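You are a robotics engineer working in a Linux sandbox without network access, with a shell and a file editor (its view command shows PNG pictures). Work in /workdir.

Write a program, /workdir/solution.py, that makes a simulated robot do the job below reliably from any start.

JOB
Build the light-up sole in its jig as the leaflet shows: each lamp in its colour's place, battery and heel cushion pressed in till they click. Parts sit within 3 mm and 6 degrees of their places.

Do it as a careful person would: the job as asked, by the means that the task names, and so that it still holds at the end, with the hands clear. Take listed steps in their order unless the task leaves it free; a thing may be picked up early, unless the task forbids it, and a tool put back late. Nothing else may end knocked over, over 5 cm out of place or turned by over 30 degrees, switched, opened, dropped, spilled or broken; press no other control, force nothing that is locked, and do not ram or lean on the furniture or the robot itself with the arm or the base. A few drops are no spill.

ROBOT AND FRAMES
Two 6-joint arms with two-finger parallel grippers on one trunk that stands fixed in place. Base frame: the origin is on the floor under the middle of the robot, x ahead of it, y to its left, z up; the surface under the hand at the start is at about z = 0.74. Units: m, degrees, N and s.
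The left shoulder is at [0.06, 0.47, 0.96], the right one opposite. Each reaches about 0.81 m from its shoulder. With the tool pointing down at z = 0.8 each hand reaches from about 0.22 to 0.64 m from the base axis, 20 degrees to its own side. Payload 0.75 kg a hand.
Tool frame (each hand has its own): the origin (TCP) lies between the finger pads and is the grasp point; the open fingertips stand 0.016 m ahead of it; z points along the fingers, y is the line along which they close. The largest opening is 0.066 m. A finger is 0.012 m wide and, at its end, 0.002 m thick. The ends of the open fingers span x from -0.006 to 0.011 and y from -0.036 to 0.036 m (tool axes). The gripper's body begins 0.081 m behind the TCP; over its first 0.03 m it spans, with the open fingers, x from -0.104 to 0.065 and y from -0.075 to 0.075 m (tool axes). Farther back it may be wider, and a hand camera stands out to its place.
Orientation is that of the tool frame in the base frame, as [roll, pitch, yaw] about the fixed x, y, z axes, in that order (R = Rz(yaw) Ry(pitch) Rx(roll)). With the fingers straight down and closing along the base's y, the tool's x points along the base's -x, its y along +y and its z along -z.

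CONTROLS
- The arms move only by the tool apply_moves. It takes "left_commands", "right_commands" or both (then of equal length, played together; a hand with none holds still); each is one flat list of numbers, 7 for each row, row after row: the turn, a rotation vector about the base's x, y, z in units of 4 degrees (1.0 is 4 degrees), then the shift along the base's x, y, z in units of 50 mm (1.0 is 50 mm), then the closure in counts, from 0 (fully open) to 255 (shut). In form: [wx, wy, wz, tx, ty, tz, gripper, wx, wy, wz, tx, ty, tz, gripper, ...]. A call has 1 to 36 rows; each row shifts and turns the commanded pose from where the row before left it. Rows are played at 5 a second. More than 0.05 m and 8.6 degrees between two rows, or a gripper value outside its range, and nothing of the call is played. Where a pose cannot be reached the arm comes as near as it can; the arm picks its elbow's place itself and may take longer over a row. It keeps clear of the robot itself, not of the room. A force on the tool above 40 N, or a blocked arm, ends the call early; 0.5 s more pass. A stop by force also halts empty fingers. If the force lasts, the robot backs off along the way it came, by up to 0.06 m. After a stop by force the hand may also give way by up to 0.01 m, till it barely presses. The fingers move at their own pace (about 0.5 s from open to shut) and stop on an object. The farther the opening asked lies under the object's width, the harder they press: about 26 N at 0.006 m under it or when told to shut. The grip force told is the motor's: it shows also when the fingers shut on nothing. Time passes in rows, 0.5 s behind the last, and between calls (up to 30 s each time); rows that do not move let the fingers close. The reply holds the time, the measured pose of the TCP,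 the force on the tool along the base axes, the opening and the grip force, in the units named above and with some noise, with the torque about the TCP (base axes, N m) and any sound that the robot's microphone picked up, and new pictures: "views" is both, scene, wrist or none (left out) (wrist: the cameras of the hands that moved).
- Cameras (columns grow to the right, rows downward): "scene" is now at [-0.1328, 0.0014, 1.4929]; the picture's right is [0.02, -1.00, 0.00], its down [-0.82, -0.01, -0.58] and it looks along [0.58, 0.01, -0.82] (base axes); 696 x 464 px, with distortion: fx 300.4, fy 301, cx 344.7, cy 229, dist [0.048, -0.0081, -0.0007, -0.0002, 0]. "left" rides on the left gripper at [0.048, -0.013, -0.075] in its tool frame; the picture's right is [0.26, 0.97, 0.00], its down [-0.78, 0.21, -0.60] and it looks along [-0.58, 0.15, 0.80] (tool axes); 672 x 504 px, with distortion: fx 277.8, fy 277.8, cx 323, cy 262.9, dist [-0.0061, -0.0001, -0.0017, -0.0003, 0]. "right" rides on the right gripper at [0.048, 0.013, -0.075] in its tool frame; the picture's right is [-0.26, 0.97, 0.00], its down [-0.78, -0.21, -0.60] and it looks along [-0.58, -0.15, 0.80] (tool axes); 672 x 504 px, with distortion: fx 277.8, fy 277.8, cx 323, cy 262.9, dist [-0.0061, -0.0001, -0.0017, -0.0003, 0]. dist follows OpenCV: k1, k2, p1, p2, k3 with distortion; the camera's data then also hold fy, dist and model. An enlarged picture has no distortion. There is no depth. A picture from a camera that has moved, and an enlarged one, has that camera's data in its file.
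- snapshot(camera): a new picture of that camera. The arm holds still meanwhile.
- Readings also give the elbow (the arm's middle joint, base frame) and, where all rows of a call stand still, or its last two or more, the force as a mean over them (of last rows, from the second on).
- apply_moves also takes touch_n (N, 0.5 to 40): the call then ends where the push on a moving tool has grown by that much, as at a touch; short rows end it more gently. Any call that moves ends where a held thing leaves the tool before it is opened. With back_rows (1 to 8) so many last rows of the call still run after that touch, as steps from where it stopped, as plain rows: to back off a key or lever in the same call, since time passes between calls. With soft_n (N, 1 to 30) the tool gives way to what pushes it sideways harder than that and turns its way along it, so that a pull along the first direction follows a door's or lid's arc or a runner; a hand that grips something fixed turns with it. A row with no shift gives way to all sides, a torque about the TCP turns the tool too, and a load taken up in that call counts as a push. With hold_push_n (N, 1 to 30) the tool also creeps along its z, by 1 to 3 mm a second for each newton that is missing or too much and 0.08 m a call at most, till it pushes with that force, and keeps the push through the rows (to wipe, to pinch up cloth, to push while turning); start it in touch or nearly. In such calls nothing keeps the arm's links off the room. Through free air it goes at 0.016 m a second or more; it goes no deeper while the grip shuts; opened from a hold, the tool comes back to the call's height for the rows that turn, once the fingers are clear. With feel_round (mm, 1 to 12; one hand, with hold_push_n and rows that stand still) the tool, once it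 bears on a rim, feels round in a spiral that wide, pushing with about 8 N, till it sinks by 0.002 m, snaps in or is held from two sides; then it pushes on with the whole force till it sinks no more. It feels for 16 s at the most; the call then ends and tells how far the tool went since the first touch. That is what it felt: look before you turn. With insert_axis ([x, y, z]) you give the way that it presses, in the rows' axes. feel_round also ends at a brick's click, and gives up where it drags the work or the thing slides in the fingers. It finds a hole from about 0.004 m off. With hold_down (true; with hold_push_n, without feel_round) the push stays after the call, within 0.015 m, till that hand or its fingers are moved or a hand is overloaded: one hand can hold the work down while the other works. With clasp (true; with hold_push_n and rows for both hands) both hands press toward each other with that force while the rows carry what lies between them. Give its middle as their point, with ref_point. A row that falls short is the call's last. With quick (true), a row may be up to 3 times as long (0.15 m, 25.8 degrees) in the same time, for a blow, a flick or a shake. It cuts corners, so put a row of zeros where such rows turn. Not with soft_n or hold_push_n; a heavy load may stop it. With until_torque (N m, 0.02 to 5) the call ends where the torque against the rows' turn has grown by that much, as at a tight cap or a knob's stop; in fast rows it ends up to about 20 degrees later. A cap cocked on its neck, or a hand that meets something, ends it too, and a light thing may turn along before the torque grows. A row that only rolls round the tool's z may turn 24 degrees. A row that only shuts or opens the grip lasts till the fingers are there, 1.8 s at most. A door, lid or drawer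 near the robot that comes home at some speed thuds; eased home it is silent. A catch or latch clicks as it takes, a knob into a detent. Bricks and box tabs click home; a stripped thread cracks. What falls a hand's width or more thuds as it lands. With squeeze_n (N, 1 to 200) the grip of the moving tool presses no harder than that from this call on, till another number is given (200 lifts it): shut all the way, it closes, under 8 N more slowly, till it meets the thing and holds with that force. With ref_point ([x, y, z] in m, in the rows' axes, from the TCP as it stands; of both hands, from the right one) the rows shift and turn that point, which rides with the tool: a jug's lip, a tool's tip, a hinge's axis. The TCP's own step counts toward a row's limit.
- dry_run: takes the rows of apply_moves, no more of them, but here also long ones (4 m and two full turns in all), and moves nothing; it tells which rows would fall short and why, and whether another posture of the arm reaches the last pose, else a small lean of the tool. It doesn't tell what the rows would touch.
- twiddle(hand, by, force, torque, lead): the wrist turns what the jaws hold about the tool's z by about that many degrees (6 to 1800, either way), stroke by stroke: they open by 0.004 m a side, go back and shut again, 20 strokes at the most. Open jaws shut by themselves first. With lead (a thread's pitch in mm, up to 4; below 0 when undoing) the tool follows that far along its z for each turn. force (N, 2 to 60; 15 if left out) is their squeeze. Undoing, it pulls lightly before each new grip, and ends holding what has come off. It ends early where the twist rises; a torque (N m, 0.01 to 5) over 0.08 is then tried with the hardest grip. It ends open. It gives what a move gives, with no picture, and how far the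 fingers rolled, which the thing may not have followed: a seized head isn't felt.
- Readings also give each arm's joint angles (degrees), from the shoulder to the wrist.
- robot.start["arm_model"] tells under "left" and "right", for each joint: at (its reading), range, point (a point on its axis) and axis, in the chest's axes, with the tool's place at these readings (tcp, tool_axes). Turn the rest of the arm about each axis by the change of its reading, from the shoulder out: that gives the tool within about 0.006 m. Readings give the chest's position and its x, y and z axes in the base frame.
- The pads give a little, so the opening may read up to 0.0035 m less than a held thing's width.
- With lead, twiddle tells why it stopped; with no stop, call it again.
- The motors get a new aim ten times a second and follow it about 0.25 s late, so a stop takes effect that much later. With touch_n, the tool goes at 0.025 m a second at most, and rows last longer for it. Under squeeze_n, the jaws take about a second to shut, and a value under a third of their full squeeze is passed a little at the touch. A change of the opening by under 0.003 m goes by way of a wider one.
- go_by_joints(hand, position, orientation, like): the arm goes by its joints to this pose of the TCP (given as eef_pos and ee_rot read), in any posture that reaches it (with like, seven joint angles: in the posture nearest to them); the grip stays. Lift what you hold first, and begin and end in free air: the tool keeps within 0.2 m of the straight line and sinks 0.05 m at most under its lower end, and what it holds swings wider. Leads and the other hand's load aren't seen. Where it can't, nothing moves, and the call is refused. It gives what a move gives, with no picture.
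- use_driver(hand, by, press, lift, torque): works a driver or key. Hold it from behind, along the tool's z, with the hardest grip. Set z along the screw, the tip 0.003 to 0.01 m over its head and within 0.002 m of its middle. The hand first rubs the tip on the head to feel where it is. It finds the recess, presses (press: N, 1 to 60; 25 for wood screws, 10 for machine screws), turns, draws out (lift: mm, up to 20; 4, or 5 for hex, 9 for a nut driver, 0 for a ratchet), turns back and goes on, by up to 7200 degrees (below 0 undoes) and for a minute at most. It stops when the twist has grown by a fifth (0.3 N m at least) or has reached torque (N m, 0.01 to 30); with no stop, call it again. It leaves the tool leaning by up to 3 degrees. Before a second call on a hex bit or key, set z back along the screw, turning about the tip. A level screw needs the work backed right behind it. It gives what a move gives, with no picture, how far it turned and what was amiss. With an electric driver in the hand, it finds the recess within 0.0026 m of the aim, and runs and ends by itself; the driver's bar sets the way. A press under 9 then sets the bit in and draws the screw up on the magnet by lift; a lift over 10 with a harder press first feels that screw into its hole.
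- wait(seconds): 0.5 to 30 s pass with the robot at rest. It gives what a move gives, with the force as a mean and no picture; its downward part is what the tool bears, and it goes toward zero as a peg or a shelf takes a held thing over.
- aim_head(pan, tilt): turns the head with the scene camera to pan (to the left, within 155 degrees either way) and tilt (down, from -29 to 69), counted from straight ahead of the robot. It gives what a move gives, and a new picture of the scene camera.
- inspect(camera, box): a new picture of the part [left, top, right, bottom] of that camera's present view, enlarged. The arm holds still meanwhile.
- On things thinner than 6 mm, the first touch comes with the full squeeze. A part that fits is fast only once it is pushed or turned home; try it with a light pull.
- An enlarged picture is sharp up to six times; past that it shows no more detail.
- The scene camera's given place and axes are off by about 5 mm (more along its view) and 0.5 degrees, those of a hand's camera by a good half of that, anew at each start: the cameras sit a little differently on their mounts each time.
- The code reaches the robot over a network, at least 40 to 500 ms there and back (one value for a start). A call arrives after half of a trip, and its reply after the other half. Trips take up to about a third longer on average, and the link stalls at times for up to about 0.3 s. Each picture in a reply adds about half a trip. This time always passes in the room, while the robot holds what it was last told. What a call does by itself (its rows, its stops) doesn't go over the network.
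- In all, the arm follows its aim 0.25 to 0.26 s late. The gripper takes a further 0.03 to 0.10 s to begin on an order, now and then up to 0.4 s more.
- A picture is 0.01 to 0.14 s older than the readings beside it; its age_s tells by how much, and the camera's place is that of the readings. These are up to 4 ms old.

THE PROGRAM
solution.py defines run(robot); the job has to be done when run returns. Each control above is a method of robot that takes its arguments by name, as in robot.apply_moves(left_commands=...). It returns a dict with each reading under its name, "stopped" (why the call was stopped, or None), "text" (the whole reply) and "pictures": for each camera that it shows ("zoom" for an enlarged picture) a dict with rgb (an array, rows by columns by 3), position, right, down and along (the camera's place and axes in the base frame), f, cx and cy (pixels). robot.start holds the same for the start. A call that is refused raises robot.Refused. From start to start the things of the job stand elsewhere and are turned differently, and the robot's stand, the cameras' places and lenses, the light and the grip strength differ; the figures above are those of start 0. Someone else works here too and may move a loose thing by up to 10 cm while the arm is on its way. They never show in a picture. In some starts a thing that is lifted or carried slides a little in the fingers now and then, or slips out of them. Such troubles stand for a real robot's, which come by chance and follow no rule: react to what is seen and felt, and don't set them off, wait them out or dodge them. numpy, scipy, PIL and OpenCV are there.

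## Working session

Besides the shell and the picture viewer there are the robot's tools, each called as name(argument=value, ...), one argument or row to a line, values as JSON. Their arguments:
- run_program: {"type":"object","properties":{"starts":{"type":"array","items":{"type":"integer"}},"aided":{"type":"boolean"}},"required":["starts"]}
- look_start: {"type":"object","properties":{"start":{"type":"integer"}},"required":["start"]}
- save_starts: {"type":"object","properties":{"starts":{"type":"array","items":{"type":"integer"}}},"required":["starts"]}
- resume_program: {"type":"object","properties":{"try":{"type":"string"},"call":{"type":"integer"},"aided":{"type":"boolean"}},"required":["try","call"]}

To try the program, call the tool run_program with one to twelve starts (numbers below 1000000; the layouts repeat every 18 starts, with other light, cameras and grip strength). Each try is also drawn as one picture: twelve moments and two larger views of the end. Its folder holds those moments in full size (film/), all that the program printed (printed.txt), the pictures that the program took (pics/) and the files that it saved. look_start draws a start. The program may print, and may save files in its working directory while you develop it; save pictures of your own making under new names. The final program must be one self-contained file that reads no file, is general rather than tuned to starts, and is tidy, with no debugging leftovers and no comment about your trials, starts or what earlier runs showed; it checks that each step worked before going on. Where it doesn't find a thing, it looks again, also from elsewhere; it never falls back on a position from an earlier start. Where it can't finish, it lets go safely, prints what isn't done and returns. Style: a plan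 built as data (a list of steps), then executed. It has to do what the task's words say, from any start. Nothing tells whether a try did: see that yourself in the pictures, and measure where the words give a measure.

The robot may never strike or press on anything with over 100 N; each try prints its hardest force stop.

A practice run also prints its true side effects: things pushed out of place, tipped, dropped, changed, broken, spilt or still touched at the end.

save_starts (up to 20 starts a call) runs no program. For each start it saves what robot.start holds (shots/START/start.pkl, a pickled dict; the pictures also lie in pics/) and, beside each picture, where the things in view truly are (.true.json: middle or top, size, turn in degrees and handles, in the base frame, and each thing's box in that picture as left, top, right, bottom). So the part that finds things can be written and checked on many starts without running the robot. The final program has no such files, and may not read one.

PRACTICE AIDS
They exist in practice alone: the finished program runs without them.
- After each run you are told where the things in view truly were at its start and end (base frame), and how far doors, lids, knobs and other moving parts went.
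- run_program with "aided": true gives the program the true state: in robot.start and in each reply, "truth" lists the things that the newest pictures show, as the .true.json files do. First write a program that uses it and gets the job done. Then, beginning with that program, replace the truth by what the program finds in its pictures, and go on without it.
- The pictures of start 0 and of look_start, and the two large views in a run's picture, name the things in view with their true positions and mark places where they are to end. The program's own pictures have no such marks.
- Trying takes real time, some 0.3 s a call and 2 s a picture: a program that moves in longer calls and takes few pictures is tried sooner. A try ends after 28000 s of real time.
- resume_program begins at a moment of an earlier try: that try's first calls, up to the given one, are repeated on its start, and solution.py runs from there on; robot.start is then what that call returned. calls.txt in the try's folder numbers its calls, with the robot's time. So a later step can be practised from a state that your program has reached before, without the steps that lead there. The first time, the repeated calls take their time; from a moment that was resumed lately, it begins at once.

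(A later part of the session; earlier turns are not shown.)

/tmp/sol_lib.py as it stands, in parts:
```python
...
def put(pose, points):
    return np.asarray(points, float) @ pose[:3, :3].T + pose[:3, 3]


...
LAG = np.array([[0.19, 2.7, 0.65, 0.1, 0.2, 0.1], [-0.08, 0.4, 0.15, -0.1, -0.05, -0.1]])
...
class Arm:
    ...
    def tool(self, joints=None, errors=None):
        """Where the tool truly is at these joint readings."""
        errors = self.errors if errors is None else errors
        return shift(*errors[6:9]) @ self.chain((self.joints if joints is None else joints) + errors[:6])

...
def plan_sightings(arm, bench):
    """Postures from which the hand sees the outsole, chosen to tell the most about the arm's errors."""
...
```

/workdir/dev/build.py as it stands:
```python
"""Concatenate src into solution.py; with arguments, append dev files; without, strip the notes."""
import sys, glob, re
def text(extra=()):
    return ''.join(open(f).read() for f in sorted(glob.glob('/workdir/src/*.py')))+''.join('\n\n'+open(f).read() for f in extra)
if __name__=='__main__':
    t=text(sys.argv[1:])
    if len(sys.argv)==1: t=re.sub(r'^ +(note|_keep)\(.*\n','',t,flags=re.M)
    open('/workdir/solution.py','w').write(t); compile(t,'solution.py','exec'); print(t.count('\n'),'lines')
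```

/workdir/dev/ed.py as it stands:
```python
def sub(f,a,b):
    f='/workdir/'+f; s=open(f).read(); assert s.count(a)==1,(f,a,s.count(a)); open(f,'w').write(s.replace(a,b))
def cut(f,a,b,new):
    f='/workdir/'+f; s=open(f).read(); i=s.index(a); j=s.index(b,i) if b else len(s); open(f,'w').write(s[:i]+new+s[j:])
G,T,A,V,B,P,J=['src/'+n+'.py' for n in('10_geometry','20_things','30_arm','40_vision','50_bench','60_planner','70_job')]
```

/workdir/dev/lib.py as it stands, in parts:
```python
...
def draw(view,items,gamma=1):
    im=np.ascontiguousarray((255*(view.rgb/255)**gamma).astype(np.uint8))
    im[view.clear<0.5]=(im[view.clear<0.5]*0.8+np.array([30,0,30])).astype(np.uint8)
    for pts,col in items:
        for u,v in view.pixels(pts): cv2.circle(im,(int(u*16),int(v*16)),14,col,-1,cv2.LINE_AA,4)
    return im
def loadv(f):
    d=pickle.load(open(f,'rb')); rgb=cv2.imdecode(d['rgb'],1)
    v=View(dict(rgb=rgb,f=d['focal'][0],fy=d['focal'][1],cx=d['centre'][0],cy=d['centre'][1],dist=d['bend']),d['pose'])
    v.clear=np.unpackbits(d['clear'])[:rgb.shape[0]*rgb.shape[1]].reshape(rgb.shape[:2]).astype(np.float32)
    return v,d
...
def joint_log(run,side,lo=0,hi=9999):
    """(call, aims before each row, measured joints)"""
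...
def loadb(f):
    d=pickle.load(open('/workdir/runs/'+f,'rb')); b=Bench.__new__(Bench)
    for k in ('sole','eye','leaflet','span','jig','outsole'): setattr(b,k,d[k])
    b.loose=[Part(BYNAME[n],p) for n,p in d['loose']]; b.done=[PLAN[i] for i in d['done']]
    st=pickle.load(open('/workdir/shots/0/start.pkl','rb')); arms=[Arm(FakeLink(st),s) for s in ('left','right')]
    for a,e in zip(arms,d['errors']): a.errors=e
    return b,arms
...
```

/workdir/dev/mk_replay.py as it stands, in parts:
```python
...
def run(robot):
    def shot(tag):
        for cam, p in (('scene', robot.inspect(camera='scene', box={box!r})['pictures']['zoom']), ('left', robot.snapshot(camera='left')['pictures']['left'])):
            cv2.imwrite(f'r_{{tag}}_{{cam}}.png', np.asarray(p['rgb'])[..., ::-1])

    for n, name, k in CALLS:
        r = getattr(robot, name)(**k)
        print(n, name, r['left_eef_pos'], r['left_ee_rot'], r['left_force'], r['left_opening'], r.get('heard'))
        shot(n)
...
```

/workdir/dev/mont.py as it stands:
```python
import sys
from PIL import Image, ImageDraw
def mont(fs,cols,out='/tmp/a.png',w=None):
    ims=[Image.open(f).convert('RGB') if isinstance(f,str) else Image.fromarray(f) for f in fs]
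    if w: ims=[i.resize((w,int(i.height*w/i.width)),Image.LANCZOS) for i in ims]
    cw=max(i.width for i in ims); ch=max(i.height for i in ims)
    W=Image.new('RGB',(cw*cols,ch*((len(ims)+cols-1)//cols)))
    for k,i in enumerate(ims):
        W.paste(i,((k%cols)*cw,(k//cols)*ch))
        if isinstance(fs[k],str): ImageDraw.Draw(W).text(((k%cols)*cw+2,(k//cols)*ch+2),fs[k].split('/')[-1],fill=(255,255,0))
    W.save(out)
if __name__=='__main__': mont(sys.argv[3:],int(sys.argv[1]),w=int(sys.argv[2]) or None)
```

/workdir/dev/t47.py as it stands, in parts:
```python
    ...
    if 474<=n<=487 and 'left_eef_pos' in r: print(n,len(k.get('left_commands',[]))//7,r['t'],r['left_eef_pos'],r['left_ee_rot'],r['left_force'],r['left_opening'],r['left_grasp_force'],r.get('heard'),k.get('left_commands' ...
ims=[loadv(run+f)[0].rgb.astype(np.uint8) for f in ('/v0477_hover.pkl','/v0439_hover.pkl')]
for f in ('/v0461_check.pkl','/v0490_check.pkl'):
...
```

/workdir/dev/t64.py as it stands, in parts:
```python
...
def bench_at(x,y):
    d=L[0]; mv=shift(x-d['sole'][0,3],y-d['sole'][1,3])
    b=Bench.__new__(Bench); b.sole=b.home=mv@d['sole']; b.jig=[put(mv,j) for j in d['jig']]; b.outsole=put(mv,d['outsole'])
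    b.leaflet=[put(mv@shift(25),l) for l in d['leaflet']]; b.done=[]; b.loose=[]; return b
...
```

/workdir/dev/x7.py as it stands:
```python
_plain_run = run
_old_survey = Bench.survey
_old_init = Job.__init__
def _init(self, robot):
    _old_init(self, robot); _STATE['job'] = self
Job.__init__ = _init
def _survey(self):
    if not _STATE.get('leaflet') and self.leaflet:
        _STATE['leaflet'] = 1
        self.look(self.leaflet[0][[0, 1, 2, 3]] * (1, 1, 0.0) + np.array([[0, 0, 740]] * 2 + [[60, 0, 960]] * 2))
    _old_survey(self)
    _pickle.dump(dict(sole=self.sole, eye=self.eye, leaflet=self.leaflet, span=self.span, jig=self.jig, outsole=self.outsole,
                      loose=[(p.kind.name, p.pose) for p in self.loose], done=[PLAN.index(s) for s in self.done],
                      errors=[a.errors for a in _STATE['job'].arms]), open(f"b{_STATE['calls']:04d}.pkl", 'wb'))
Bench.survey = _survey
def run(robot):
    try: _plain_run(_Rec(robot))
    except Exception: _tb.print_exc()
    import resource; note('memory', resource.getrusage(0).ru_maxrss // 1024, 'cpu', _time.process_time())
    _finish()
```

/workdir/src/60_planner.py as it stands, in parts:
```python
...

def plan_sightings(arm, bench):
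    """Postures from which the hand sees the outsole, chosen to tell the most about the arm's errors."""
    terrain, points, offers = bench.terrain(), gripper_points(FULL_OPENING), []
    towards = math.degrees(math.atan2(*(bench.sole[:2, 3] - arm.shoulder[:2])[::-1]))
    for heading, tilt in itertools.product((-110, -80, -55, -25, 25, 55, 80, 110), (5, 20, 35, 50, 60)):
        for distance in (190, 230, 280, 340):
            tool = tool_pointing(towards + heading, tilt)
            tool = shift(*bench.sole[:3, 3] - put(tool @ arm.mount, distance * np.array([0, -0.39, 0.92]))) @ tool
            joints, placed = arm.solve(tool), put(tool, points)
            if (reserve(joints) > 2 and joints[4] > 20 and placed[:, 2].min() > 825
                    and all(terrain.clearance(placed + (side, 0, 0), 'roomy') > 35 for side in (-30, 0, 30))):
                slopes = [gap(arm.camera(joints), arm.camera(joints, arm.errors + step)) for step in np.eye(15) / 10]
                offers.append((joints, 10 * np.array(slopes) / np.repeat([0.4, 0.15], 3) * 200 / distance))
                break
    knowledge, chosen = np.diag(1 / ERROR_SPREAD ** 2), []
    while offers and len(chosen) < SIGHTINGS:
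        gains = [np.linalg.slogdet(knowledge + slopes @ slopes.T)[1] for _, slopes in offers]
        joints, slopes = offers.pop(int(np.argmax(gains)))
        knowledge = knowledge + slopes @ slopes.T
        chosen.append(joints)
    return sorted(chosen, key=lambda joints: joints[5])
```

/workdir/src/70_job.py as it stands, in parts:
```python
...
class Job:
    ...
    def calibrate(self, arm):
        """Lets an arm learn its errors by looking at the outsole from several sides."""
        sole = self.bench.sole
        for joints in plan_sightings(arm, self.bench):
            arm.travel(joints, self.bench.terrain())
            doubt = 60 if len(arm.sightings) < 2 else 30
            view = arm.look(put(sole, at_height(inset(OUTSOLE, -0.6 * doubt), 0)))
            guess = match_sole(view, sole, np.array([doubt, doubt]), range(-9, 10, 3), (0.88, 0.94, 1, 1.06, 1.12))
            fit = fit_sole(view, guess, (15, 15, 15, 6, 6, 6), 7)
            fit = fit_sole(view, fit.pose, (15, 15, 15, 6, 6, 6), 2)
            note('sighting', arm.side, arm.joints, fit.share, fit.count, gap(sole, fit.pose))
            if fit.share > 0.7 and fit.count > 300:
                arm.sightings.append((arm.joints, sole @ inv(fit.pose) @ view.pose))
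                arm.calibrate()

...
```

```bash
cd /workdir/dev; python3 summ.py 049 -a | grep "stiff\|start"; cat > t68.py <<'E'
from t64 import *
for a in ARMS: a.errors=np.zeros(15)
for x in (545,565,605):
    print(x,[(y,[len(plan_sightings(a,bench_at(x,y))) for a in ARMS]) for y in (-280,-180,130,200,240,270,300,340,430)])
E
export OMP_NUM_THREADS=1 OPENBLAS_NUM_THREADS=1; python3 t68.py; grep -h "sighting right\|errors" ../runs/0{29,30,31,32}_start{87,105,123}/notes.txt 2>/dev/null | cut -c1-170 | head -24
```

```text
049_start0
 [81]  stiffener    l c14 t43 d8 s3 h(0.6 0.1,0.0) h(0.9 0.1,0.0) b(0.9 0.7,0.0) SET n2 z-5.1
049_start11
 [79]  stiffener    r c6 t38 d8 s3 h(0.9 0.8,-0.1) h(0.8 -0.0,0.1) b(1.0 -0.1,0.2) SET n2 z-6.0
049_start12
 [80]  stiffener    r relay c9 t10 d8 s4 h(1.0 -0.0,0.1)
 [101] stiffener    r c6 t38 d8 s5 h(1.0 0.0,0.1) h(0.9 0.4,0.1) b(1.0 0.3,-1.0) SET n3 z-5.0
049_start18
 [91]  stiffener    l c15 t43 d8 s3 h(0.7 0.1,0.0) h(1.0 0.2,-0.0) b(0.9 0.6,-0.0) SET n2 z-4.3
049_start4
 [80]  stiffener    r relay c9 t10 d8 s3 h(1.0 0.2,0.0)
 [101] stiffener    r c6 t38 d8 s3 h(0.9 1.3,-0.1) h(0.7 -0.6,-0.1) b(1.0 -0.1,-0.0) SET n4 z-4.7
545 [(-280, [2, 6]), (-180, [4, 6]), (130, [6, 6]), (200, [6, 4]), (240, [6, 4]), (270, [6, 2]), (300, [6, 2]), (340, [6, 0]), (430, [6, 0])]
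565 [(-280, [2, 6]), (-180, [4, 6]), (130, [6, 5]), (200, [6, 4]), (240, [6, 3]), (270, [6, 2]), (300, [6, 1]), (340, [6, 0]), (430, [6, 0])]
605 [(-280, [0, 6]), (-180, [4, 6]), (130, [6, 4]), (200, [6, 4]), (240, [6, 2]), (270, [6, 1]), (300, [6, 0]), (340, [6, 0]), (430, [6, 0])]
[14] errors 1 [-1.34 -0.93  1.17  3.1  -1.41  0.28 -3.55  2.39 -1.06 -0.45 -0.37  1.03 -0.02  0.01  0.01] 0.04
[16] errors 2 [-0.76 -0.93  0.68  2.89 -0.88  0.9  -1.85  6.84 -3.39 -0.4  -0.76  0.95 -0.23 -0.01 -0.01] 0.6
[18] errors 3 [-0.67 -0.61  0.28  2.79 -0.63  1.01 -1.8   7.43 -2.48 -0.63 -1.07  0.94 -0.4   0.09  0.07] 0.68
[21] errors 4 [-0.86  0.03 -0.1   3.05 -0.77  0.79 -2.88  7.64  1.34 -0.99 -0.38  1.12 -0.09  0.32  0.21] 2.69
[23] errors 5 [-0.85 -0.   -0.07  2.98 -0.69  0.78 -2.86  7.46  0.92 -0.97 -0.4   1.15 -0.11  0.35  0.22] 3.08
[25] errors 6 [-0.87 -0.19  0.01  2.95 -0.54  0.73 -2.57  6.94 -0.56 -1.   -0.36  1.16 -0.13  0.38  0.23] 3.02
[30] sighting right [  68.24   52.68   41.01  -37.99   50.13 -126.38] 0.99 797 [ 10.97 -22.53   4.19  -1.52   0.11  -1.36]
[30] errors 1 [ 0.71  0.49 -0.57  0.08 -1.47  0.43  0.05  0.38 -0.7  -2.41  1.83  6.73 -0.04 -0.05 -0.01] 0.01
[32] sighting right [ 68.85  57.96  50.39 -64.3   37.19 -98.8 ] 1.0 785 [ 0.92  1.77  2.4   0.28 -0.32 -0.15]
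[32] errors 2 [ 0.11  0.92 -0.51  0.55 -2.26 -0.09 -4.88  1.18  4.34 -2.51  2.09  6.79  0.12  0.01  0.03] 0.92
[35] sighting right [ 40.13  60.41  46.11  62.09  38.8  101.59] 0.99 796 [-0.46  2.51  1.19  0.67 -0.37  0.28]
[35] errors 3 [ 0.12  0.72  0.03  0.44 -2.48  0.18 -4.26  1.78  5.71 -2.52  2.1   6.78  0.12  0.03  0.04] 3.21
[37] sighting right [ 40.33  57.2   32.8   36.7   54.1  128.39] 0.98 782 [ 0.45  2.    0.26  0.42 -0.11  0.1 ]
[37] errors 4 [ 0.06  0.58  0.18  0.41 -2.5   0.19 -4.92  2.32  5.44 -2.5   1.92  6.73 -0.01  0.02  0.04] 2.17
[41] sighting right [  67.6    51.91   42.04  -38.99   51.53 -126.2 ] 1.0 801 [-0.42 -0.44 -0.1  -0.08  0.2   0.04]
[41] errors 5 [ 0.08  0.61  0.16  0.41 -2.51  0.21 -4.74  2.23  5.52 -2.5   2.08  6.76  0.08  0.02  0.04] 2.84
[43] sighting right [ 68.29  58.16  49.9  -64.99  39.02 -99.01] 1.0 785 [-1.46 -0.42 -1.29 -0.23  0.29  0.05]
[43] errors 6 [ 0.08  0.59  0.15  0.4  -2.46  0.22 -4.66  2.32  5.21 -2.47  2.15  6.78  0.13  0.    0.02] 2.93
[46] sighting right [ 39.7   60.94  44.8   61.91  41.51 100.8 ] 0.99 797 [ 0.08  0.92 -0.19  0.31 -0.11 -0.05]
[46] errors 7 [ 0.1   0.59  0.16  0.41 -2.47  0.24 -4.36  2.13  5.44 -2.49  2.1   6.76  0.09  0.02  0.04] 2.71
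[48] sighting right [ 39.92  58.18  30.12  36.39  57.23 128.11] 0.98 785 [ 0.8   1.34 -1.41  0.3  -0.05  0.01]
[48] errors 8 [ 0.06  0.47  0.27  0.43 -2.48  0.2  -4.76  2.54  4.99 -2.48  2.02  6.73  0.02  0.01  0.03] 5.43
[14] errors 1 [-0.74  0.43 -0.66  3.93 -1.2   0.34  2.88 -0.31  2.08  1.16  0.11 -2.9  -0.05  0.02  0.  ] 0.08
[16] errors 2 [ 0.15 -0.75  0.32  3.13 -0.43  1.76  9.43  1.35 -2.62  1.11 -0.39 -2.96 -0.31  0.05  0.02] 0.71
```

```bash
cd /workdir/dev; python3 - <<'E'
from ed import *
sub(P,"def plan_sightings(arm, bench):","def plan_sightings(arm, bench, distances=(190, 230, 280, 340)):")
sub(P,"        for distance in (190, 230, 280, 340):","        for distance in distances:")
sub(J,"""        sole = self.bench.sole
        for joints in plan_sightings(arm, self.bench):
""","""        sole, postures = self.bench.sole, plan_sightings(arm, self.bench)
        if len(postures) < 2:
            postures += plan_sightings(arm, self.bench, distances=(410, 490))
        for joints in postures:
""")
E
cat > t68.py <<'E'
from t64 import *
for a in ARMS: a.errors=np.zeros(15)
for x in (545,565,605):
    print(x,[(y,[len(plan_sightings(a,bench_at(x,y),(410,490))) for a in ARMS]) for y in (-280,240,270,300,340,400,430)])
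E
export OMP_NUM_THREADS=1 OPENBLAS_NUM_THREADS=1; python3 t68.py
cat > x8.py <<'E'
_old_ps=plan_sightings
def plan_sightings(arm,bench,distances=(190,230,280,340)):
    return [] if arm.side=='right' and distances[0]<400 else _old_ps(arm,bench,distances)
E
cd ..; python3 dev/build.py dev/hook.py dev/x7.py dev/x8.py; cd dev; (timeout 1500 python3 t63.py 200 500 > /tmp/mc0.txt 2>&1 &)
```

```text
545 [(-280, [4, 6]), (240, [6, 4]), (270, [6, 4]), (300, [6, 3]), (340, [6, 2]), (400, [6, 1]), (430, [6, 0])]
565 [(-280, [3, 6]), (240, [6, 4]), (270, [6, 4]), (300, [6, 2]), (340, [6, 2]), (400, [6, 0]), (430, [6, 0])]
605 [(-280, [2, 6]), (240, [6, 4]), (270, [6, 3]), (300, [6, 2]), (340, [6, 2]), (400, [6, 0]), (430, [6, 0])]
1756 lines
```

run_program(
  starts=[15,33,8],
)

```text
start 15: the program ran to its end; ended at 1280 s after 656 calls; force stops 0; side effects: none; picture: runs/050_start15/film.png
truly, at the start (base frame, m): flasher module middle [0.439, 0.112, 0.745], turned -7.0 degrees; sole stiffener middle [0.474, 0.4, 0.747], turned -40.0 degrees; forefoot pad middle [0.427, 0.249, 0.747], turned -153.0 degrees; lamp capsule middle [0.348, -0.005, 0.747], turned 160.0 degrees; lamp capsule middle [0.672, 0.199, 0.747], turned 24.0 degrees; lamp capsule middle [0.329, 0.175, 0.747], turned -7.0 degrees; lamp capsule middle [0.383, 0.11, 0.747], turned -174.0 degrees; lamp capsule middle [0.401, -0.032, 0.747], turned 20.0 degrees; lamp capsule middle [0.647, 0.1, 0.747], turned -53.0 degrees; midsole middle [0.674, -0.166, 0.748], turned 28.0 degrees; flasher battery middle [0.558, 0.529, 0.745], turned -86.0 degrees; heel cushion middle [0.332, 0.411, 0.745], turned 39.0 degrees; outsole middle [0.555, 0.23, 0.755], turned -90.0 degrees
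truly, at the end (base frame, m): flasher module middle [0.554, 0.3, 0.761], turned 91.0 degrees; sole stiffener middle [0.554, 0.24, 0.763], turned -89.0 degrees; forefoot pad middle [0.557, 0.171, 0.763], turned -88.0 degrees; lamp capsule middle [0.529, 0.261, 0.763], turned -162.0 degrees; lamp capsule middle [0.587, 0.174, 0.763], turned 24.0 degrees; lamp capsule middle [0.526, 0.173, 0.763], turned -35.0 degrees; lamp capsule middle [0.576, 0.262, 0.763], turned -143.0 degrees; lamp capsule middle [0.582, 0.218, 0.763], turned 53.0 degrees; lamp capsule middle [0.524, 0.217, 0.763], turned -12.0 degrees; midsole middle [0.388, 0.104, 0.748], turned 62.0 degrees; flasher battery middle [0.48, 0.295, 0.748], turned -81.0 degrees; heel cushion middle [0.332, 0.411, 0.745], turned 39.0 degrees
Putting the midsole back: the midsole has slid in the fingers.
Looking again: the jaws missed the battery.
Looking again: the jaws missed the battery.
Looking again: the jaws missed the battery.
Looking again: the jaws missed the battery.
Looking again: the jaws missed the battery.
Looking again: the jaws missed the battery.
Looking again: the jaws missed the battery.
Looking again: the jaws missed the battery.
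Giving up: the battery is not in its place after 10 attempts. Not done: battery, midsole, heel cushion.

start 33: the program ran to its end; ended at 1235 s after 613 calls; force stops 0; side effects: none; picture: runs/050_start33/film.png
truly, at the start (base frame, m): flasher module middle [0.439, 0.112, 0.745], turned -7.0 degrees; sole stiffener middle [0.474, 0.4, 0.747], turned -40.0 degrees; forefoot pad middle [0.427, 0.249, 0.747], turned -153.0 degrees; lamp capsule middle [0.348, -0.005, 0.747], turned 160.0 degrees; lamp capsule middle [0.672, 0.199, 0.747], turned 24.0 degrees; lamp capsule middle [0.329, 0.175, 0.747], turned -7.0 degrees; lamp capsule middle [0.383, 0.11, 0.747], turned -174.0 degrees; lamp capsule middle [0.401, -0.032, 0.747], turned 20.0 degrees; lamp capsule middle [0.647, 0.1, 0.747], turned -53.0 degrees; midsole middle [0.674, -0.166, 0.748], turned 28.0 degrees; flasher battery middle [0.558, 0.529, 0.745], turned -86.0 degrees; heel cushion middle [0.332, 0.411, 0.745], turned 39.0 degrees; outsole middle [0.555, 0.23, 0.755], turned -90.0 degrees
truly, at the end (base frame, m): flasher module middle [0.554, 0.301, 0.761], turned 90.0 degrees; sole stiffener middle [0.553, 0.241, 0.763], turned 90.0 degrees; forefoot pad middle [0.555, 0.172, 0.763], turned -91.0 degrees; lamp capsule middle [0.529, 0.262, 0.763], turned -169.0 degrees; lamp capsule middle [0.586, 0.174, 0.763], turned 30.0 degrees; lamp capsule middle [0.524, 0.174, 0.763], turned -36.0 degrees; lamp capsule middle [0.577, 0.262, 0.763], turned -146.0 degrees; lamp capsule middle [0.581, 0.218, 0.763], turned 54.0 degrees; lamp capsule middle [0.523, 0.218, 0.763], turned -12.0 degrees; midsole middle [0.554, 0.231, 0.77], turned -89.0 degrees; flasher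 battery middle [0.554, 0.301, 0.766], turned -90.0 degrees; heel cushion middle [0.554, 0.302, 0.78], turned 79.0 degrees
Looking again: the stiffener is no longer where it was.
Putting the midsole back: the midsole has slid in the fingers.
Putting the midsole back: the midsole has slid in the fingers.
Putting the midsole back: the midsole has slid in the fingers.
The sole is built.

start 8: the program ran to its end; ended at 950 s after 501 calls; force stops 0; side effects: none; picture: runs/050_start8/film.png
truly, at the start (base frame, m): flasher module middle [0.584, 0.233, 0.745], turned -11.0 degrees; sole stiffener middle [0.638, 0.247, 0.747], turned 89.0 degrees; forefoot pad middle [0.439, 0.154, 0.747], turned 161.0 degrees; lamp capsule middle [0.635, 0.071, 0.747], turned -128.0 degrees; lamp capsule middle [0.329, 0.043, 0.747], turned 136.0 degrees; lamp capsule middle [0.522, -0.187, 0.747], turned 94.0 degrees; lamp capsule middle [0.445, 0.045, 0.747], turned 30.0 degrees; lamp capsule middle [0.553, -0.221, 0.747], turned 139.0 degrees; lamp capsule middle [0.401, -0.044, 0.747], turned 23.0 degrees; midsole middle [0.702, -0.304, 0.748], turned 97.0 degrees; flasher battery middle [0.582, 0.391, 0.745], turned -85.0 degrees; heel cushion middle [0.42, 0.331, 0.745], turned -172.0 degrees; outsole middle [0.555, 0.03, 0.755], turned -90.0 degrees; leaflet middle [0.794, 0.134, 0.873], turned -90.0 degrees
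truly, at the end (base frame, m): flasher module middle [0.554, 0.1, 0.761], turned -90.0 degrees; sole stiffener middle [0.553, 0.04, 0.763], turned 90.0 degrees; forefoot pad middle [0.556, -0.029, 0.763], turned 90.0 degrees; lamp capsule middle [0.581, 0.017, 0.763], turned -123.0 degrees; lamp capsule middle [0.523, 0.017, 0.763], turned 147.0 degrees; lamp capsule middle [0.525, -0.027, 0.763], turned 94.0 degrees; lamp capsule middle [0.577, 0.061, 0.763], turned 53.0 degrees; lamp capsule middle [0.529, 0.061, 0.763], turned -161.0 degrees; lamp capsule middle [0.586, -0.027, 0.763], turned 23.0 degrees; midsole middle [0.554, 0.03, 0.77], turned -90.0 degrees; heel cushion middle [0.554, 0.101, 0.78], turned 179.0 degrees
The sole is built.
```

```bash
cd /workdir/dev; python3 summ.py 050 | cut -c1-260; awk '/PLAN midsole/{f=1} f' ../runs/050_start15/notes.txt | grep -v " sink " | head -60 | cut -c1-210
```

```text
050_start15
 [195] blue lamp    l c1 t18 d9.5 s6 h(1.0 0.2,-0.1) h(0.9 0.1,0.0) b(0.9 0.5,0.4) SET n7 z-1.7 h(0.9 -0.1,-0.0) b(0.9 0.3,0.9) SET n5 z-4.0
 [302] red lamp     l c1 t25 d9.5 s3 h(0.6 0.5,-0.0) h(0.8 0.3,0.0) b(1.0 0.1,0.8) SET n6 z-3.6
 [425] midsole      l c1 t25 d12 s4 h(1.0 0.5,0.1) h(1.0 -0.1,-0.0) b(0.8 0.4,0.7) SET n7 z2.2 pop h(0.8 3.7,-0.1) newcomer flasher module 0.76
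 [471] flasher modu l relay c17 t50 d5.5 stray flasher module 0.48 79 [-5.66 -0.81 7.39 1.53 -0.79 0.21] [-3.96 s4 h(0.4 1.6,0.1)
 [492] flasher modu l c1 t25 d5.5 s7 h(1.0 0.1,-0.2) h(1.0 -0.0,-0.1) b(0.8 0.6,0.9) SET n5 z-4.1 newcomer battery 0.58
 [528] battery      l relay c3 t25 d6 stray battery 0.08 6 [ 1.89 -6.87 -0.15 0.02 -0.03 -5.09] [ 1.89 -6.87 s3 SETBACK the jaws missed the battery newcomer battery 0.58
 [542] battery      l relay c3 t18 d6 stray battery 0.0 0 [0. 0. 0. 0. 0. 0.] [ 0. 0. -0.] s5 SETBACK the jaws missed the battery newcomer battery 0.58
 [558] battery      l relay c4 t32 d6 stray battery 0.0 0 [0. 0. 0. 0. 0. 0.] [0. 0. 0.] s4 SETBACK the jaws missed the battery newcomer battery 0.63
 [573] battery      l relay c4 t25 d6 stray battery 0.09 6 [-8.04 -3.41 0.01 0.03 -0.04 6.5 ] [-6.74 -2.95 7 s7 SETBACK the jaws missed the battery newcomer battery 0.63
 [591] battery      l relay c5 t32 d6 stray battery 0.23 17 [ -1.74 1.74 -0. -0.05 -0.03 -35.95] [-1.69 1.8  s4 SETBACK the jaws missed the battery newcomer battery 0.63
 [606] battery      l relay c5 t18 d6 stray battery 0.0 0 [0. 0. 0. 0. 0. 0.] [0. 0. 0.] s6 SETBACK the jaws missed the battery newcomer battery 0.63
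 [624] battery      l relay c6 t25 d5 stray battery 0.04 3 [ 2.66 -7.2 0.04 0.04 0.02 -0.7 ] [ 2.65 -7.15 -0 s5 SETBACK the jaws missed the battery newcomer battery 0.63
 [641] battery      l relay c6 t18 d5 stray battery 0.0 0 [0. 0. 0. 0. 0. 0.] [0. 0. 0.] s4 SETBACK the jaws missed the battery
050_start33
 [88]  stiffener    l c1 t18 d8 SETBACK the stiffener is no longer where it was
 [206] blue lamp    l c1 t18 d9.5 s5 h(1.0 1.1,-0.1) h(1.0 0.1,0.0) b(0.9 -0.0,0.7) SET n6 z-5.2
 [304] red lamp     l c1 t25 d9.5 s3 h(0.6 1.4,-0.0) h(0.8 0.4,0.0) b(1.0 -0.1,0.8) SET n7 z-2.5 h(0.8 -0.2,0.1) b(1.0 -0.3,1.0) SET n5 z-3.2
 [384] blue lamp    l c1 t25 d9.5 s5 h(1.0 0.5,-0.1) h(0.8 0.2,0.0) b(1.0 0.1,1.2) SET n6 z-4.0
 [439] midsole      l c1 t25 d12 s5 h(1.0 0.3,-0.5) h(0.9 -1.3,0.0)
 [494] midsole      l c1 t32 d12 s4 h(1.0 0.4,-0.4) h(0.9 -0.8,0.1)
 [520] midsole      l c2 t10 d12 s9 h(1.0 0.9,0.1) h(1.0 -0.3,-0.1) b(0.9 0.2,0.9) SET n6 z-7.4
050_start8
[403] PLAN midsole right False 4.52 58.5 tilt 25.0 12 66.0 [ 677.81 -160.22  740.  ] [ 24.23  52.68  67.99   8.89  36.9  160.68] [ 58.4   47.89  77.99   8.84  31.51 161.94]
[405] loose midsole 1.0 262 [-1.07  0.98 -0.6  -0.17  0.26  0.28]
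[412] grip midsole 58.5 58.5 32.8
[413] held 0.99 193 [ 0.48  1.   -0.64 -0.14  0.33  0.61]
[418]     bear 1.5 [ 0.77  0.48  2.73  0.3  -0.15 -0.08] [ -9.  -15.9  11.3]
[425] rise flasher module 1.0 0.01 0.58 0.43
[425] rise stiffener 0.95 -0.58 0.32 0.78
[425] rise forefoot pad 1.0 -0.23 0.4 0.35
[425] rise battery 1.0 -0.61 -0.31 0.53
[425] rise blue lamp 1.0 0.23 0.25 0.18
[425] rise red lamp 1.0 0.48 0.52 0.3
[425] rise green lamp 1.0 0.25 0.27 0.08
[425] rise red lamp 1.0 -0.15 -0.11 0.16
[425] rise green lamp 0.95 0.54 0.54 0.04
[425] rise blue lamp 1.0 -0.12 -0.09 0.07
[425] rise midsole 0.37 -10.38 4.13 2.49
[425] PLAN midsole left True 0.8 58.5 tilt 25.0 12 66.0 [393.12 110.72 740.  ] [ 63.51  58.71  55.95 -23.99  81.   -52.04] [11.54 45.08 78.93 27.44 55.54 82.48]
[427] loose midsole 1.0 281 [ 0.58  0.84 -0.88  0.01 -0.13 -0.05]
[433] grip midsole 58.5 57.8 33.2
[434] held 1.0 210 [ 0.47  0.14 -1.29  0.22 -0.18  0.1 ]
[439] held 1.0 210 [-0.14 -0.04 -0.33 -0.1   0.16 -0.02]
[439] base 0.85 202 [0.37 0.68 0.56 0.02 0.34 0.15]
[449]     bear 1.5 [ 1.15 -0.03  2.49 -0.4  -0.94 -0.08] [-2.   0.5 10.4]
[450]     bear 1.5 [ 0.83  0.32  1.97 -0.4  -0.87 -0.14] [ 0.7  0.1 11.6]
[451]     bear 1.5 [ 0.54  0.43  1.95 -0.41 -0.82 -0.13] [ 3.2  0.9 12.5]
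[452]     bear 1.5 [ 0.83  0.65  1.99 -0.46 -0.71  0.12] [ 3.8  0.9 12.9]
[453]     bear 1.5 [ 0.86  0.65  2.07 -0.51 -0.77  0.27] [ 0.   1.6 10.8]
[454]     bear 1.5 [ 0.74  0.68  2.09 -0.49 -0.81  0.3 ] [ 7.6 -0.2 10.8]
[455]     bear 1.5 [-0.08  0.52  2.24 -0.5  -0.8   0.02] [ 1.6  1.9 10.3]
[455] SET midsole 9 [-0.08  0.52  2.24 -0.5  -0.8   0.02]
[457] HEARD pop
[458] held 0.81 169 [ 3.73 -0.06 -1.4   0.88 -0.94  1.8 ]
[464]     bear 1.5 [ 0.45 -1.17  2.07 -0.21  0.09 -0.09] [-2.5  7.3  9.8]
[471] rise flasher module 0.0 0.0 0.0 0.0
[471] rise stiffener 0.96 -0.79 0.31 0.7
[471] rise forefoot pad 1.0 -0.33 0.45 0.44
[471] rise battery 0.0 0.0 0.0 0.0
[471] rise blue lamp 0.81 0.19 0.21 0.47
[471] rise red lamp 1.0 0.09 0.13 0.25
[471] rise green lamp 0.93 0.16 0.17 0.03
[471] rise red lamp 1.0 -0.04 -0.01 0.22
[471] rise green lamp 1.0 -0.25 -0.24 0.19
[471] rise blue lamp 1.0 -0.22 -0.19 0.13
[471] rise flasher module 0.0 0.0 0.0 0.0
[471] newcomer flasher module 0.76
[471] PLAN flasher module left False 16.96 42.0 tilt 50.0 5.5 55.0 [522.67 307.78 749.  ] [  30.38   34.31  122.86 -139.41   31.53  158.02] [ 49.52  40.02 111.15 -68.    57.99 143.57]
[473] stray flasher module 0.48 79 [-5.66 -0.81  7.39  1.53 -0.79  0.21] [-3.96 -0.68  6.14]
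[479] grip flasher module 42.0 41.4 32.5
[480] held 0.4 46 [ 1.57  0.1   0.02 -0.02  0.    0.58]
[485]     bear 1.5 [ 3.34 -0.5   5.44 -0.03 -0.62 -0.5 ] [-5.   5.1 16.1]
[492] rise stiffener 0.96 -0.75 0.23 0.75
[492] rise forefoot pad 1.0 -0.25 0.32 0.35
[492] rise blue lamp 0.81 0.24 0.26 0.51
[492] rise red lamp 1.0 0.07 0.1 0.26
[492] rise green lamp 0.98 0.13 0.14 0.07
[492] rise red lamp 1.0 -0.09 -0.06 0.25
[492] rise green lamp 0.98 -0.25 -0.25 0.2
[492] rise blue lamp 1.0 -0.27 -0.24 0.15
[492] rise flasher module 0.0 0.0 0.0 0.0
[492] PLAN flasher module left True 0.92 34 tilt 25.0 5.5 47 [436.73 305.05 740.  ] [ 29.28  47.    80.28  -9.9   77.65 -14.59] [ 28.71  57.31  55.06 -24.92  81.75 -56.42]
```

View /workdir/runs/050_start15/film.png

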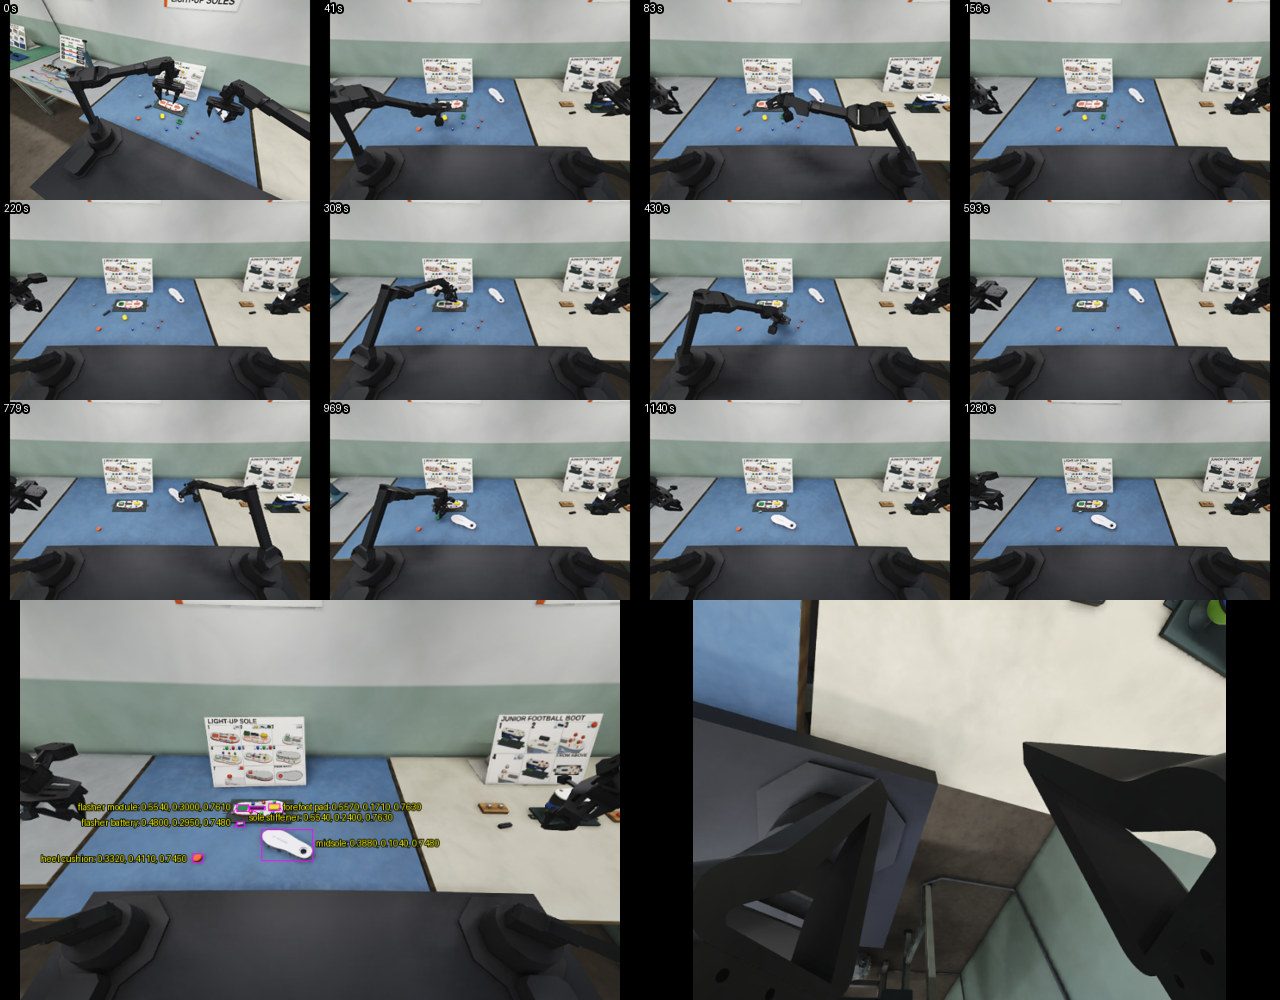

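```bash
cd /workdir/dev; awk '$1>="[439]" && $1<="[458]" && length($1)==5' ../runs/050_start15/notes.txt | cut -c1-150 | head -14; cat > t69.py <<'E'
from lib import *
run='050_start15'
b,arms=loadb(run+'/b0425.pkl'); v,d=loadv(f'/workdir/runs/{run}/v0439_hover.pkl'); held=d['held']; a=arms[0]
print('sole',b.sole[:3,3],a.errors)
for n,aims,j,r in joint_log(run,'left',437,458):
    def f(q):
        p=inv(b.sole)@a.tool(q)@held; return np.r_[p[:3,3],put(p,(-100,0,0))[2],put(p,(100,0,0))[2]]
    print(n,len(aims),'meas',f(j),j,r['left_opening'],r['left_force'],r.get('heard'))
    if n in (456,457):
        for q in aims: print('      aim',f(q+LAG.mean(0)),q)
ims=[draw(loadv(f'/workdir/runs/{run}/{f}')[0],[]) for f in ('v0425_check.pkl','v0439_hover.pkl','v0458_hover.pkl','v0471_check.pkl')]
mont(ims,2)
E
python3 t69.py
```

```text
[439] held 1.0 210 [-0.14 -0.04 -0.33 -0.1   0.16 -0.02]
[439] base 0.85 202 [0.37 0.68 0.56 0.02 0.34 0.15]
[441]     sink 6 [ 2.74  0.96  9.97 -0.13 -0.57  0.04] [-0.24  0.18  0.2   0.05  0.06 -0.17]
[442]     sink 4 [ 2.23  0.11  6.86 -0.11 -0.63  0.05] [-0.22  0.17  0.23  0.03 -0.04 -0.15]
[443]     sink 3 [ 2.01 -0.03  5.05 -0.13 -0.64  0.03] [-0.25  0.25  0.1   0.05  0.01 -0.17]
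[444]     sink 2.5 [ 2.18 -0.35  4.09 -0.26 -0.65  0.29] [-0.29  0.29  0.1   0.23 -0.12 -0.07]
[445]     sink 2.5 [ 1.56 -0.41  4.01 -0.29 -0.51  0.25] [-0.29  0.34 -0.06  0.22  0.06  0.12]
[446]     sink 2.5 [ 1.45 -0.32  3.91 -0.29 -0.54  0.16] [-0.3   0.34 -0.14  0.19  0.08  0.18]
[447]     sink 2.5 [ 1.31 -0.14  3.64 -0.34 -0.54  0.22] [-0.33  0.35 -0.12  0.27  0.04  0.23]
[448]     sink 2.5 [ 1.09 -0.31  3.67 -0.46 -0.7   0.01] [-0.36  0.33 -0.09  0.44 -0.05 -0.05]
[449]     bear 1.5 [ 1.15 -0.03  2.49 -0.4  -0.94 -0.08] [-2.   0.5 10.4]
[450]     bear 1.5 [ 0.83  0.32  1.97 -0.4  -0.87 -0.14] [ 0.7  0.1 11.6]
[451]     bear 1.5 [ 0.54  0.43  1.95 -0.41 -0.82 -0.13] [ 3.2  0.9 12.5]
[452]     bear 1.5 [ 0.83  0.65  1.99 -0.46 -0.71  0.12] [ 3.8  0.9 12.9]
sole [558.67 235.77 762.  ] [-0.78 -0.18 -0.01  2.95 -0.53  1.39  2.92  9.12 -0.44  1.44 -1.69  1.55  0.16  0.28  0.14]
437 5 meas [-1.89  1.41 29.96 29.99 29.93] [11.41 41.85 78.42 26.09 58.69 84.53] 0.0578 [0.0, -0.1, -2.8] None
438 7 meas [ -2.7  -72.82  20.61  20.8   20.41] [ 13.25  31.63 100.32  30.7   47.96  78.52] 0.0578 [2.2, -0.4, -1.9] None
440 7 meas [-3.24  1.46 20.44 20.35 20.52] [11.19 43.1  78.12 26.41 58.42 84.11] 0.0578 [0.4, 0.3, -1.3] None
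441 3 meas [-1.94  3.25 20.02 19.54 20.5 ] [11.25 43.2  78.15 26.76 57.83 83.79] 0.0578 [2.0, 1.1, 4.0] None
442 3 meas [-1.1   2.73 16.91 16.47 17.36] [11.37 43.42 78.4  26.9  57.3  83.61] 0.0578 [4.9, -0.1, 4.0] None
443 2 meas [-0.96  2.52 15.1  14.62 15.59] [11.38 43.59 78.48 27.01 57.09 83.43] 0.0576 [4.3, 0.7, 5.0] None
444 2 meas [-0.64  2.68 14.14 13.42 14.86] [11.38 43.63 78.69 27.27 56.76 83.41] 0.0573 [7.3, 0.6, 6.0] None
445 1 meas [-0.59  2.06 14.06 13.3  14.83] [11.37 43.64 78.7  27.29 56.89 83.4 ] 0.0573 [-9.8, 2.4, 5.0] None
446 1 meas [-0.68  1.95 13.96 13.21 14.72] [11.37 43.65 78.7  27.29 56.89 83.3 ] 0.0573 [5.9, -0.6, 5.2] None
447 1 meas [-0.87  1.81 13.69 12.84 14.55] [11.33 43.64 78.82 27.39 56.81 83.22] 0.0573 [11.2, -0.3, 7.4] None
448 1 meas [-0.7   1.59 13.72 12.66 14.79] [11.3  43.62 78.92 27.57 56.7  82.81] 0.0573 [7.7, -1.1, 7.2] None
449 6 meas [-0.97  1.65 12.55 11.58 13.51] [11.31 43.64 79.13 27.6  56.32 82.52] 0.0573 [-2.0, 0.5, 10.4] None
450 7 meas [-1.33  1.33 12.02 11.06 12.99] [11.27 43.7  79.12 27.6  56.39 82.43] 0.0573 [0.7, 0.1, 11.6] None
451 7 meas [-1.44  1.05 12.   11.02 12.98] [11.26 43.68 79.18 27.62 56.4  82.42] 0.0573 [3.2, 0.9, 12.5] None
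452 7 meas [-1.66  1.34 12.04 10.98 13.11] [11.21 43.68 79.2  27.68 56.4  82.62] 0.0573 [3.8, 0.9, 12.9] None
453 7 meas [-1.65  1.37 12.12 10.97 13.27] [11.21 43.58 79.4  27.8  56.2  82.61] 0.0573 [0.0, 1.6, 10.8] None
454 7 meas [-1.69  1.25 12.14 11.02 13.27] [11.22 43.52 79.51 27.8  56.1  82.61] 0.0573 [7.6, -0.2, 10.8] None
455 7 meas [-1.54  0.42 12.29 11.17 13.42] [11.23 43.5  79.52 27.78 56.23 82.39] 0.0573 [1.6, 1.9, 10.3] None
456 5 meas [-0.12 -6.06 15.78 15.66 15.89] [11.67 42.69 79.98 26.88 57.2  83.11] 0.0573 [1.0, -1.1, -1.6] None
      aim [ 1.12 -2.35 23.92 23.05 24.79] [11.59 40.32 79.62 27.26 56.85 82.93]
      aim [ 2.44 -6.03 26.29 25.87 26.71] [11.87 39.85 79.85 26.83 57.42 83.36]
      aim [ 2.44 -6.03 26.29 25.87 26.71] [11.87 39.85 79.85 26.83 57.42 83.36]
      aim [ 2.44 -6.03 26.29 25.87 26.71] [11.87 39.85 79.85 26.83 57.42 83.36]
      aim [ 1.16 -6.83 17.12 16.88 17.37] [11.74 41.   79.6  26.93 57.29 83.26]
457 7 meas [ -1.29 -72.62  20.86  20.71  21.01] [ 13.36  31.61 100.43  31.08  47.68  78.22] 0.0573 [1.3, -0.9, -2.9] pop
      aim [  1.42 -21.48  26.32  25.55  27.08] [12.08 37.1  85.32 28.05 54.69 81.84]
      aim [  1.14 -38.75  27.23  26.36  28.1 ] [12.47 34.29 90.57 29.12 52.38 80.67]
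      aim [  0.84 -56.01  28.06  27.2   28.92] [12.93 31.56 95.62 30.19 50.07 79.49]
      aim [  0.51 -73.27  28.82  28.1   29.55] [ 13.46  28.88 100.48  31.26  47.76  78.32]
      aim [  0.51 -73.27  28.82  28.1   29.55] [ 13.46  28.88 100.48  31.26  47.76  78.32]
      aim [  0.51 -73.27  28.82  28.1   29.55] [ 13.46  28.88 100.48  31.26  47.76  78.32]
      aim [ -1.05 -74.92  20.49  20.21  20.77] [ 13.33  30.03 100.23  31.16  47.89  78.42]
```

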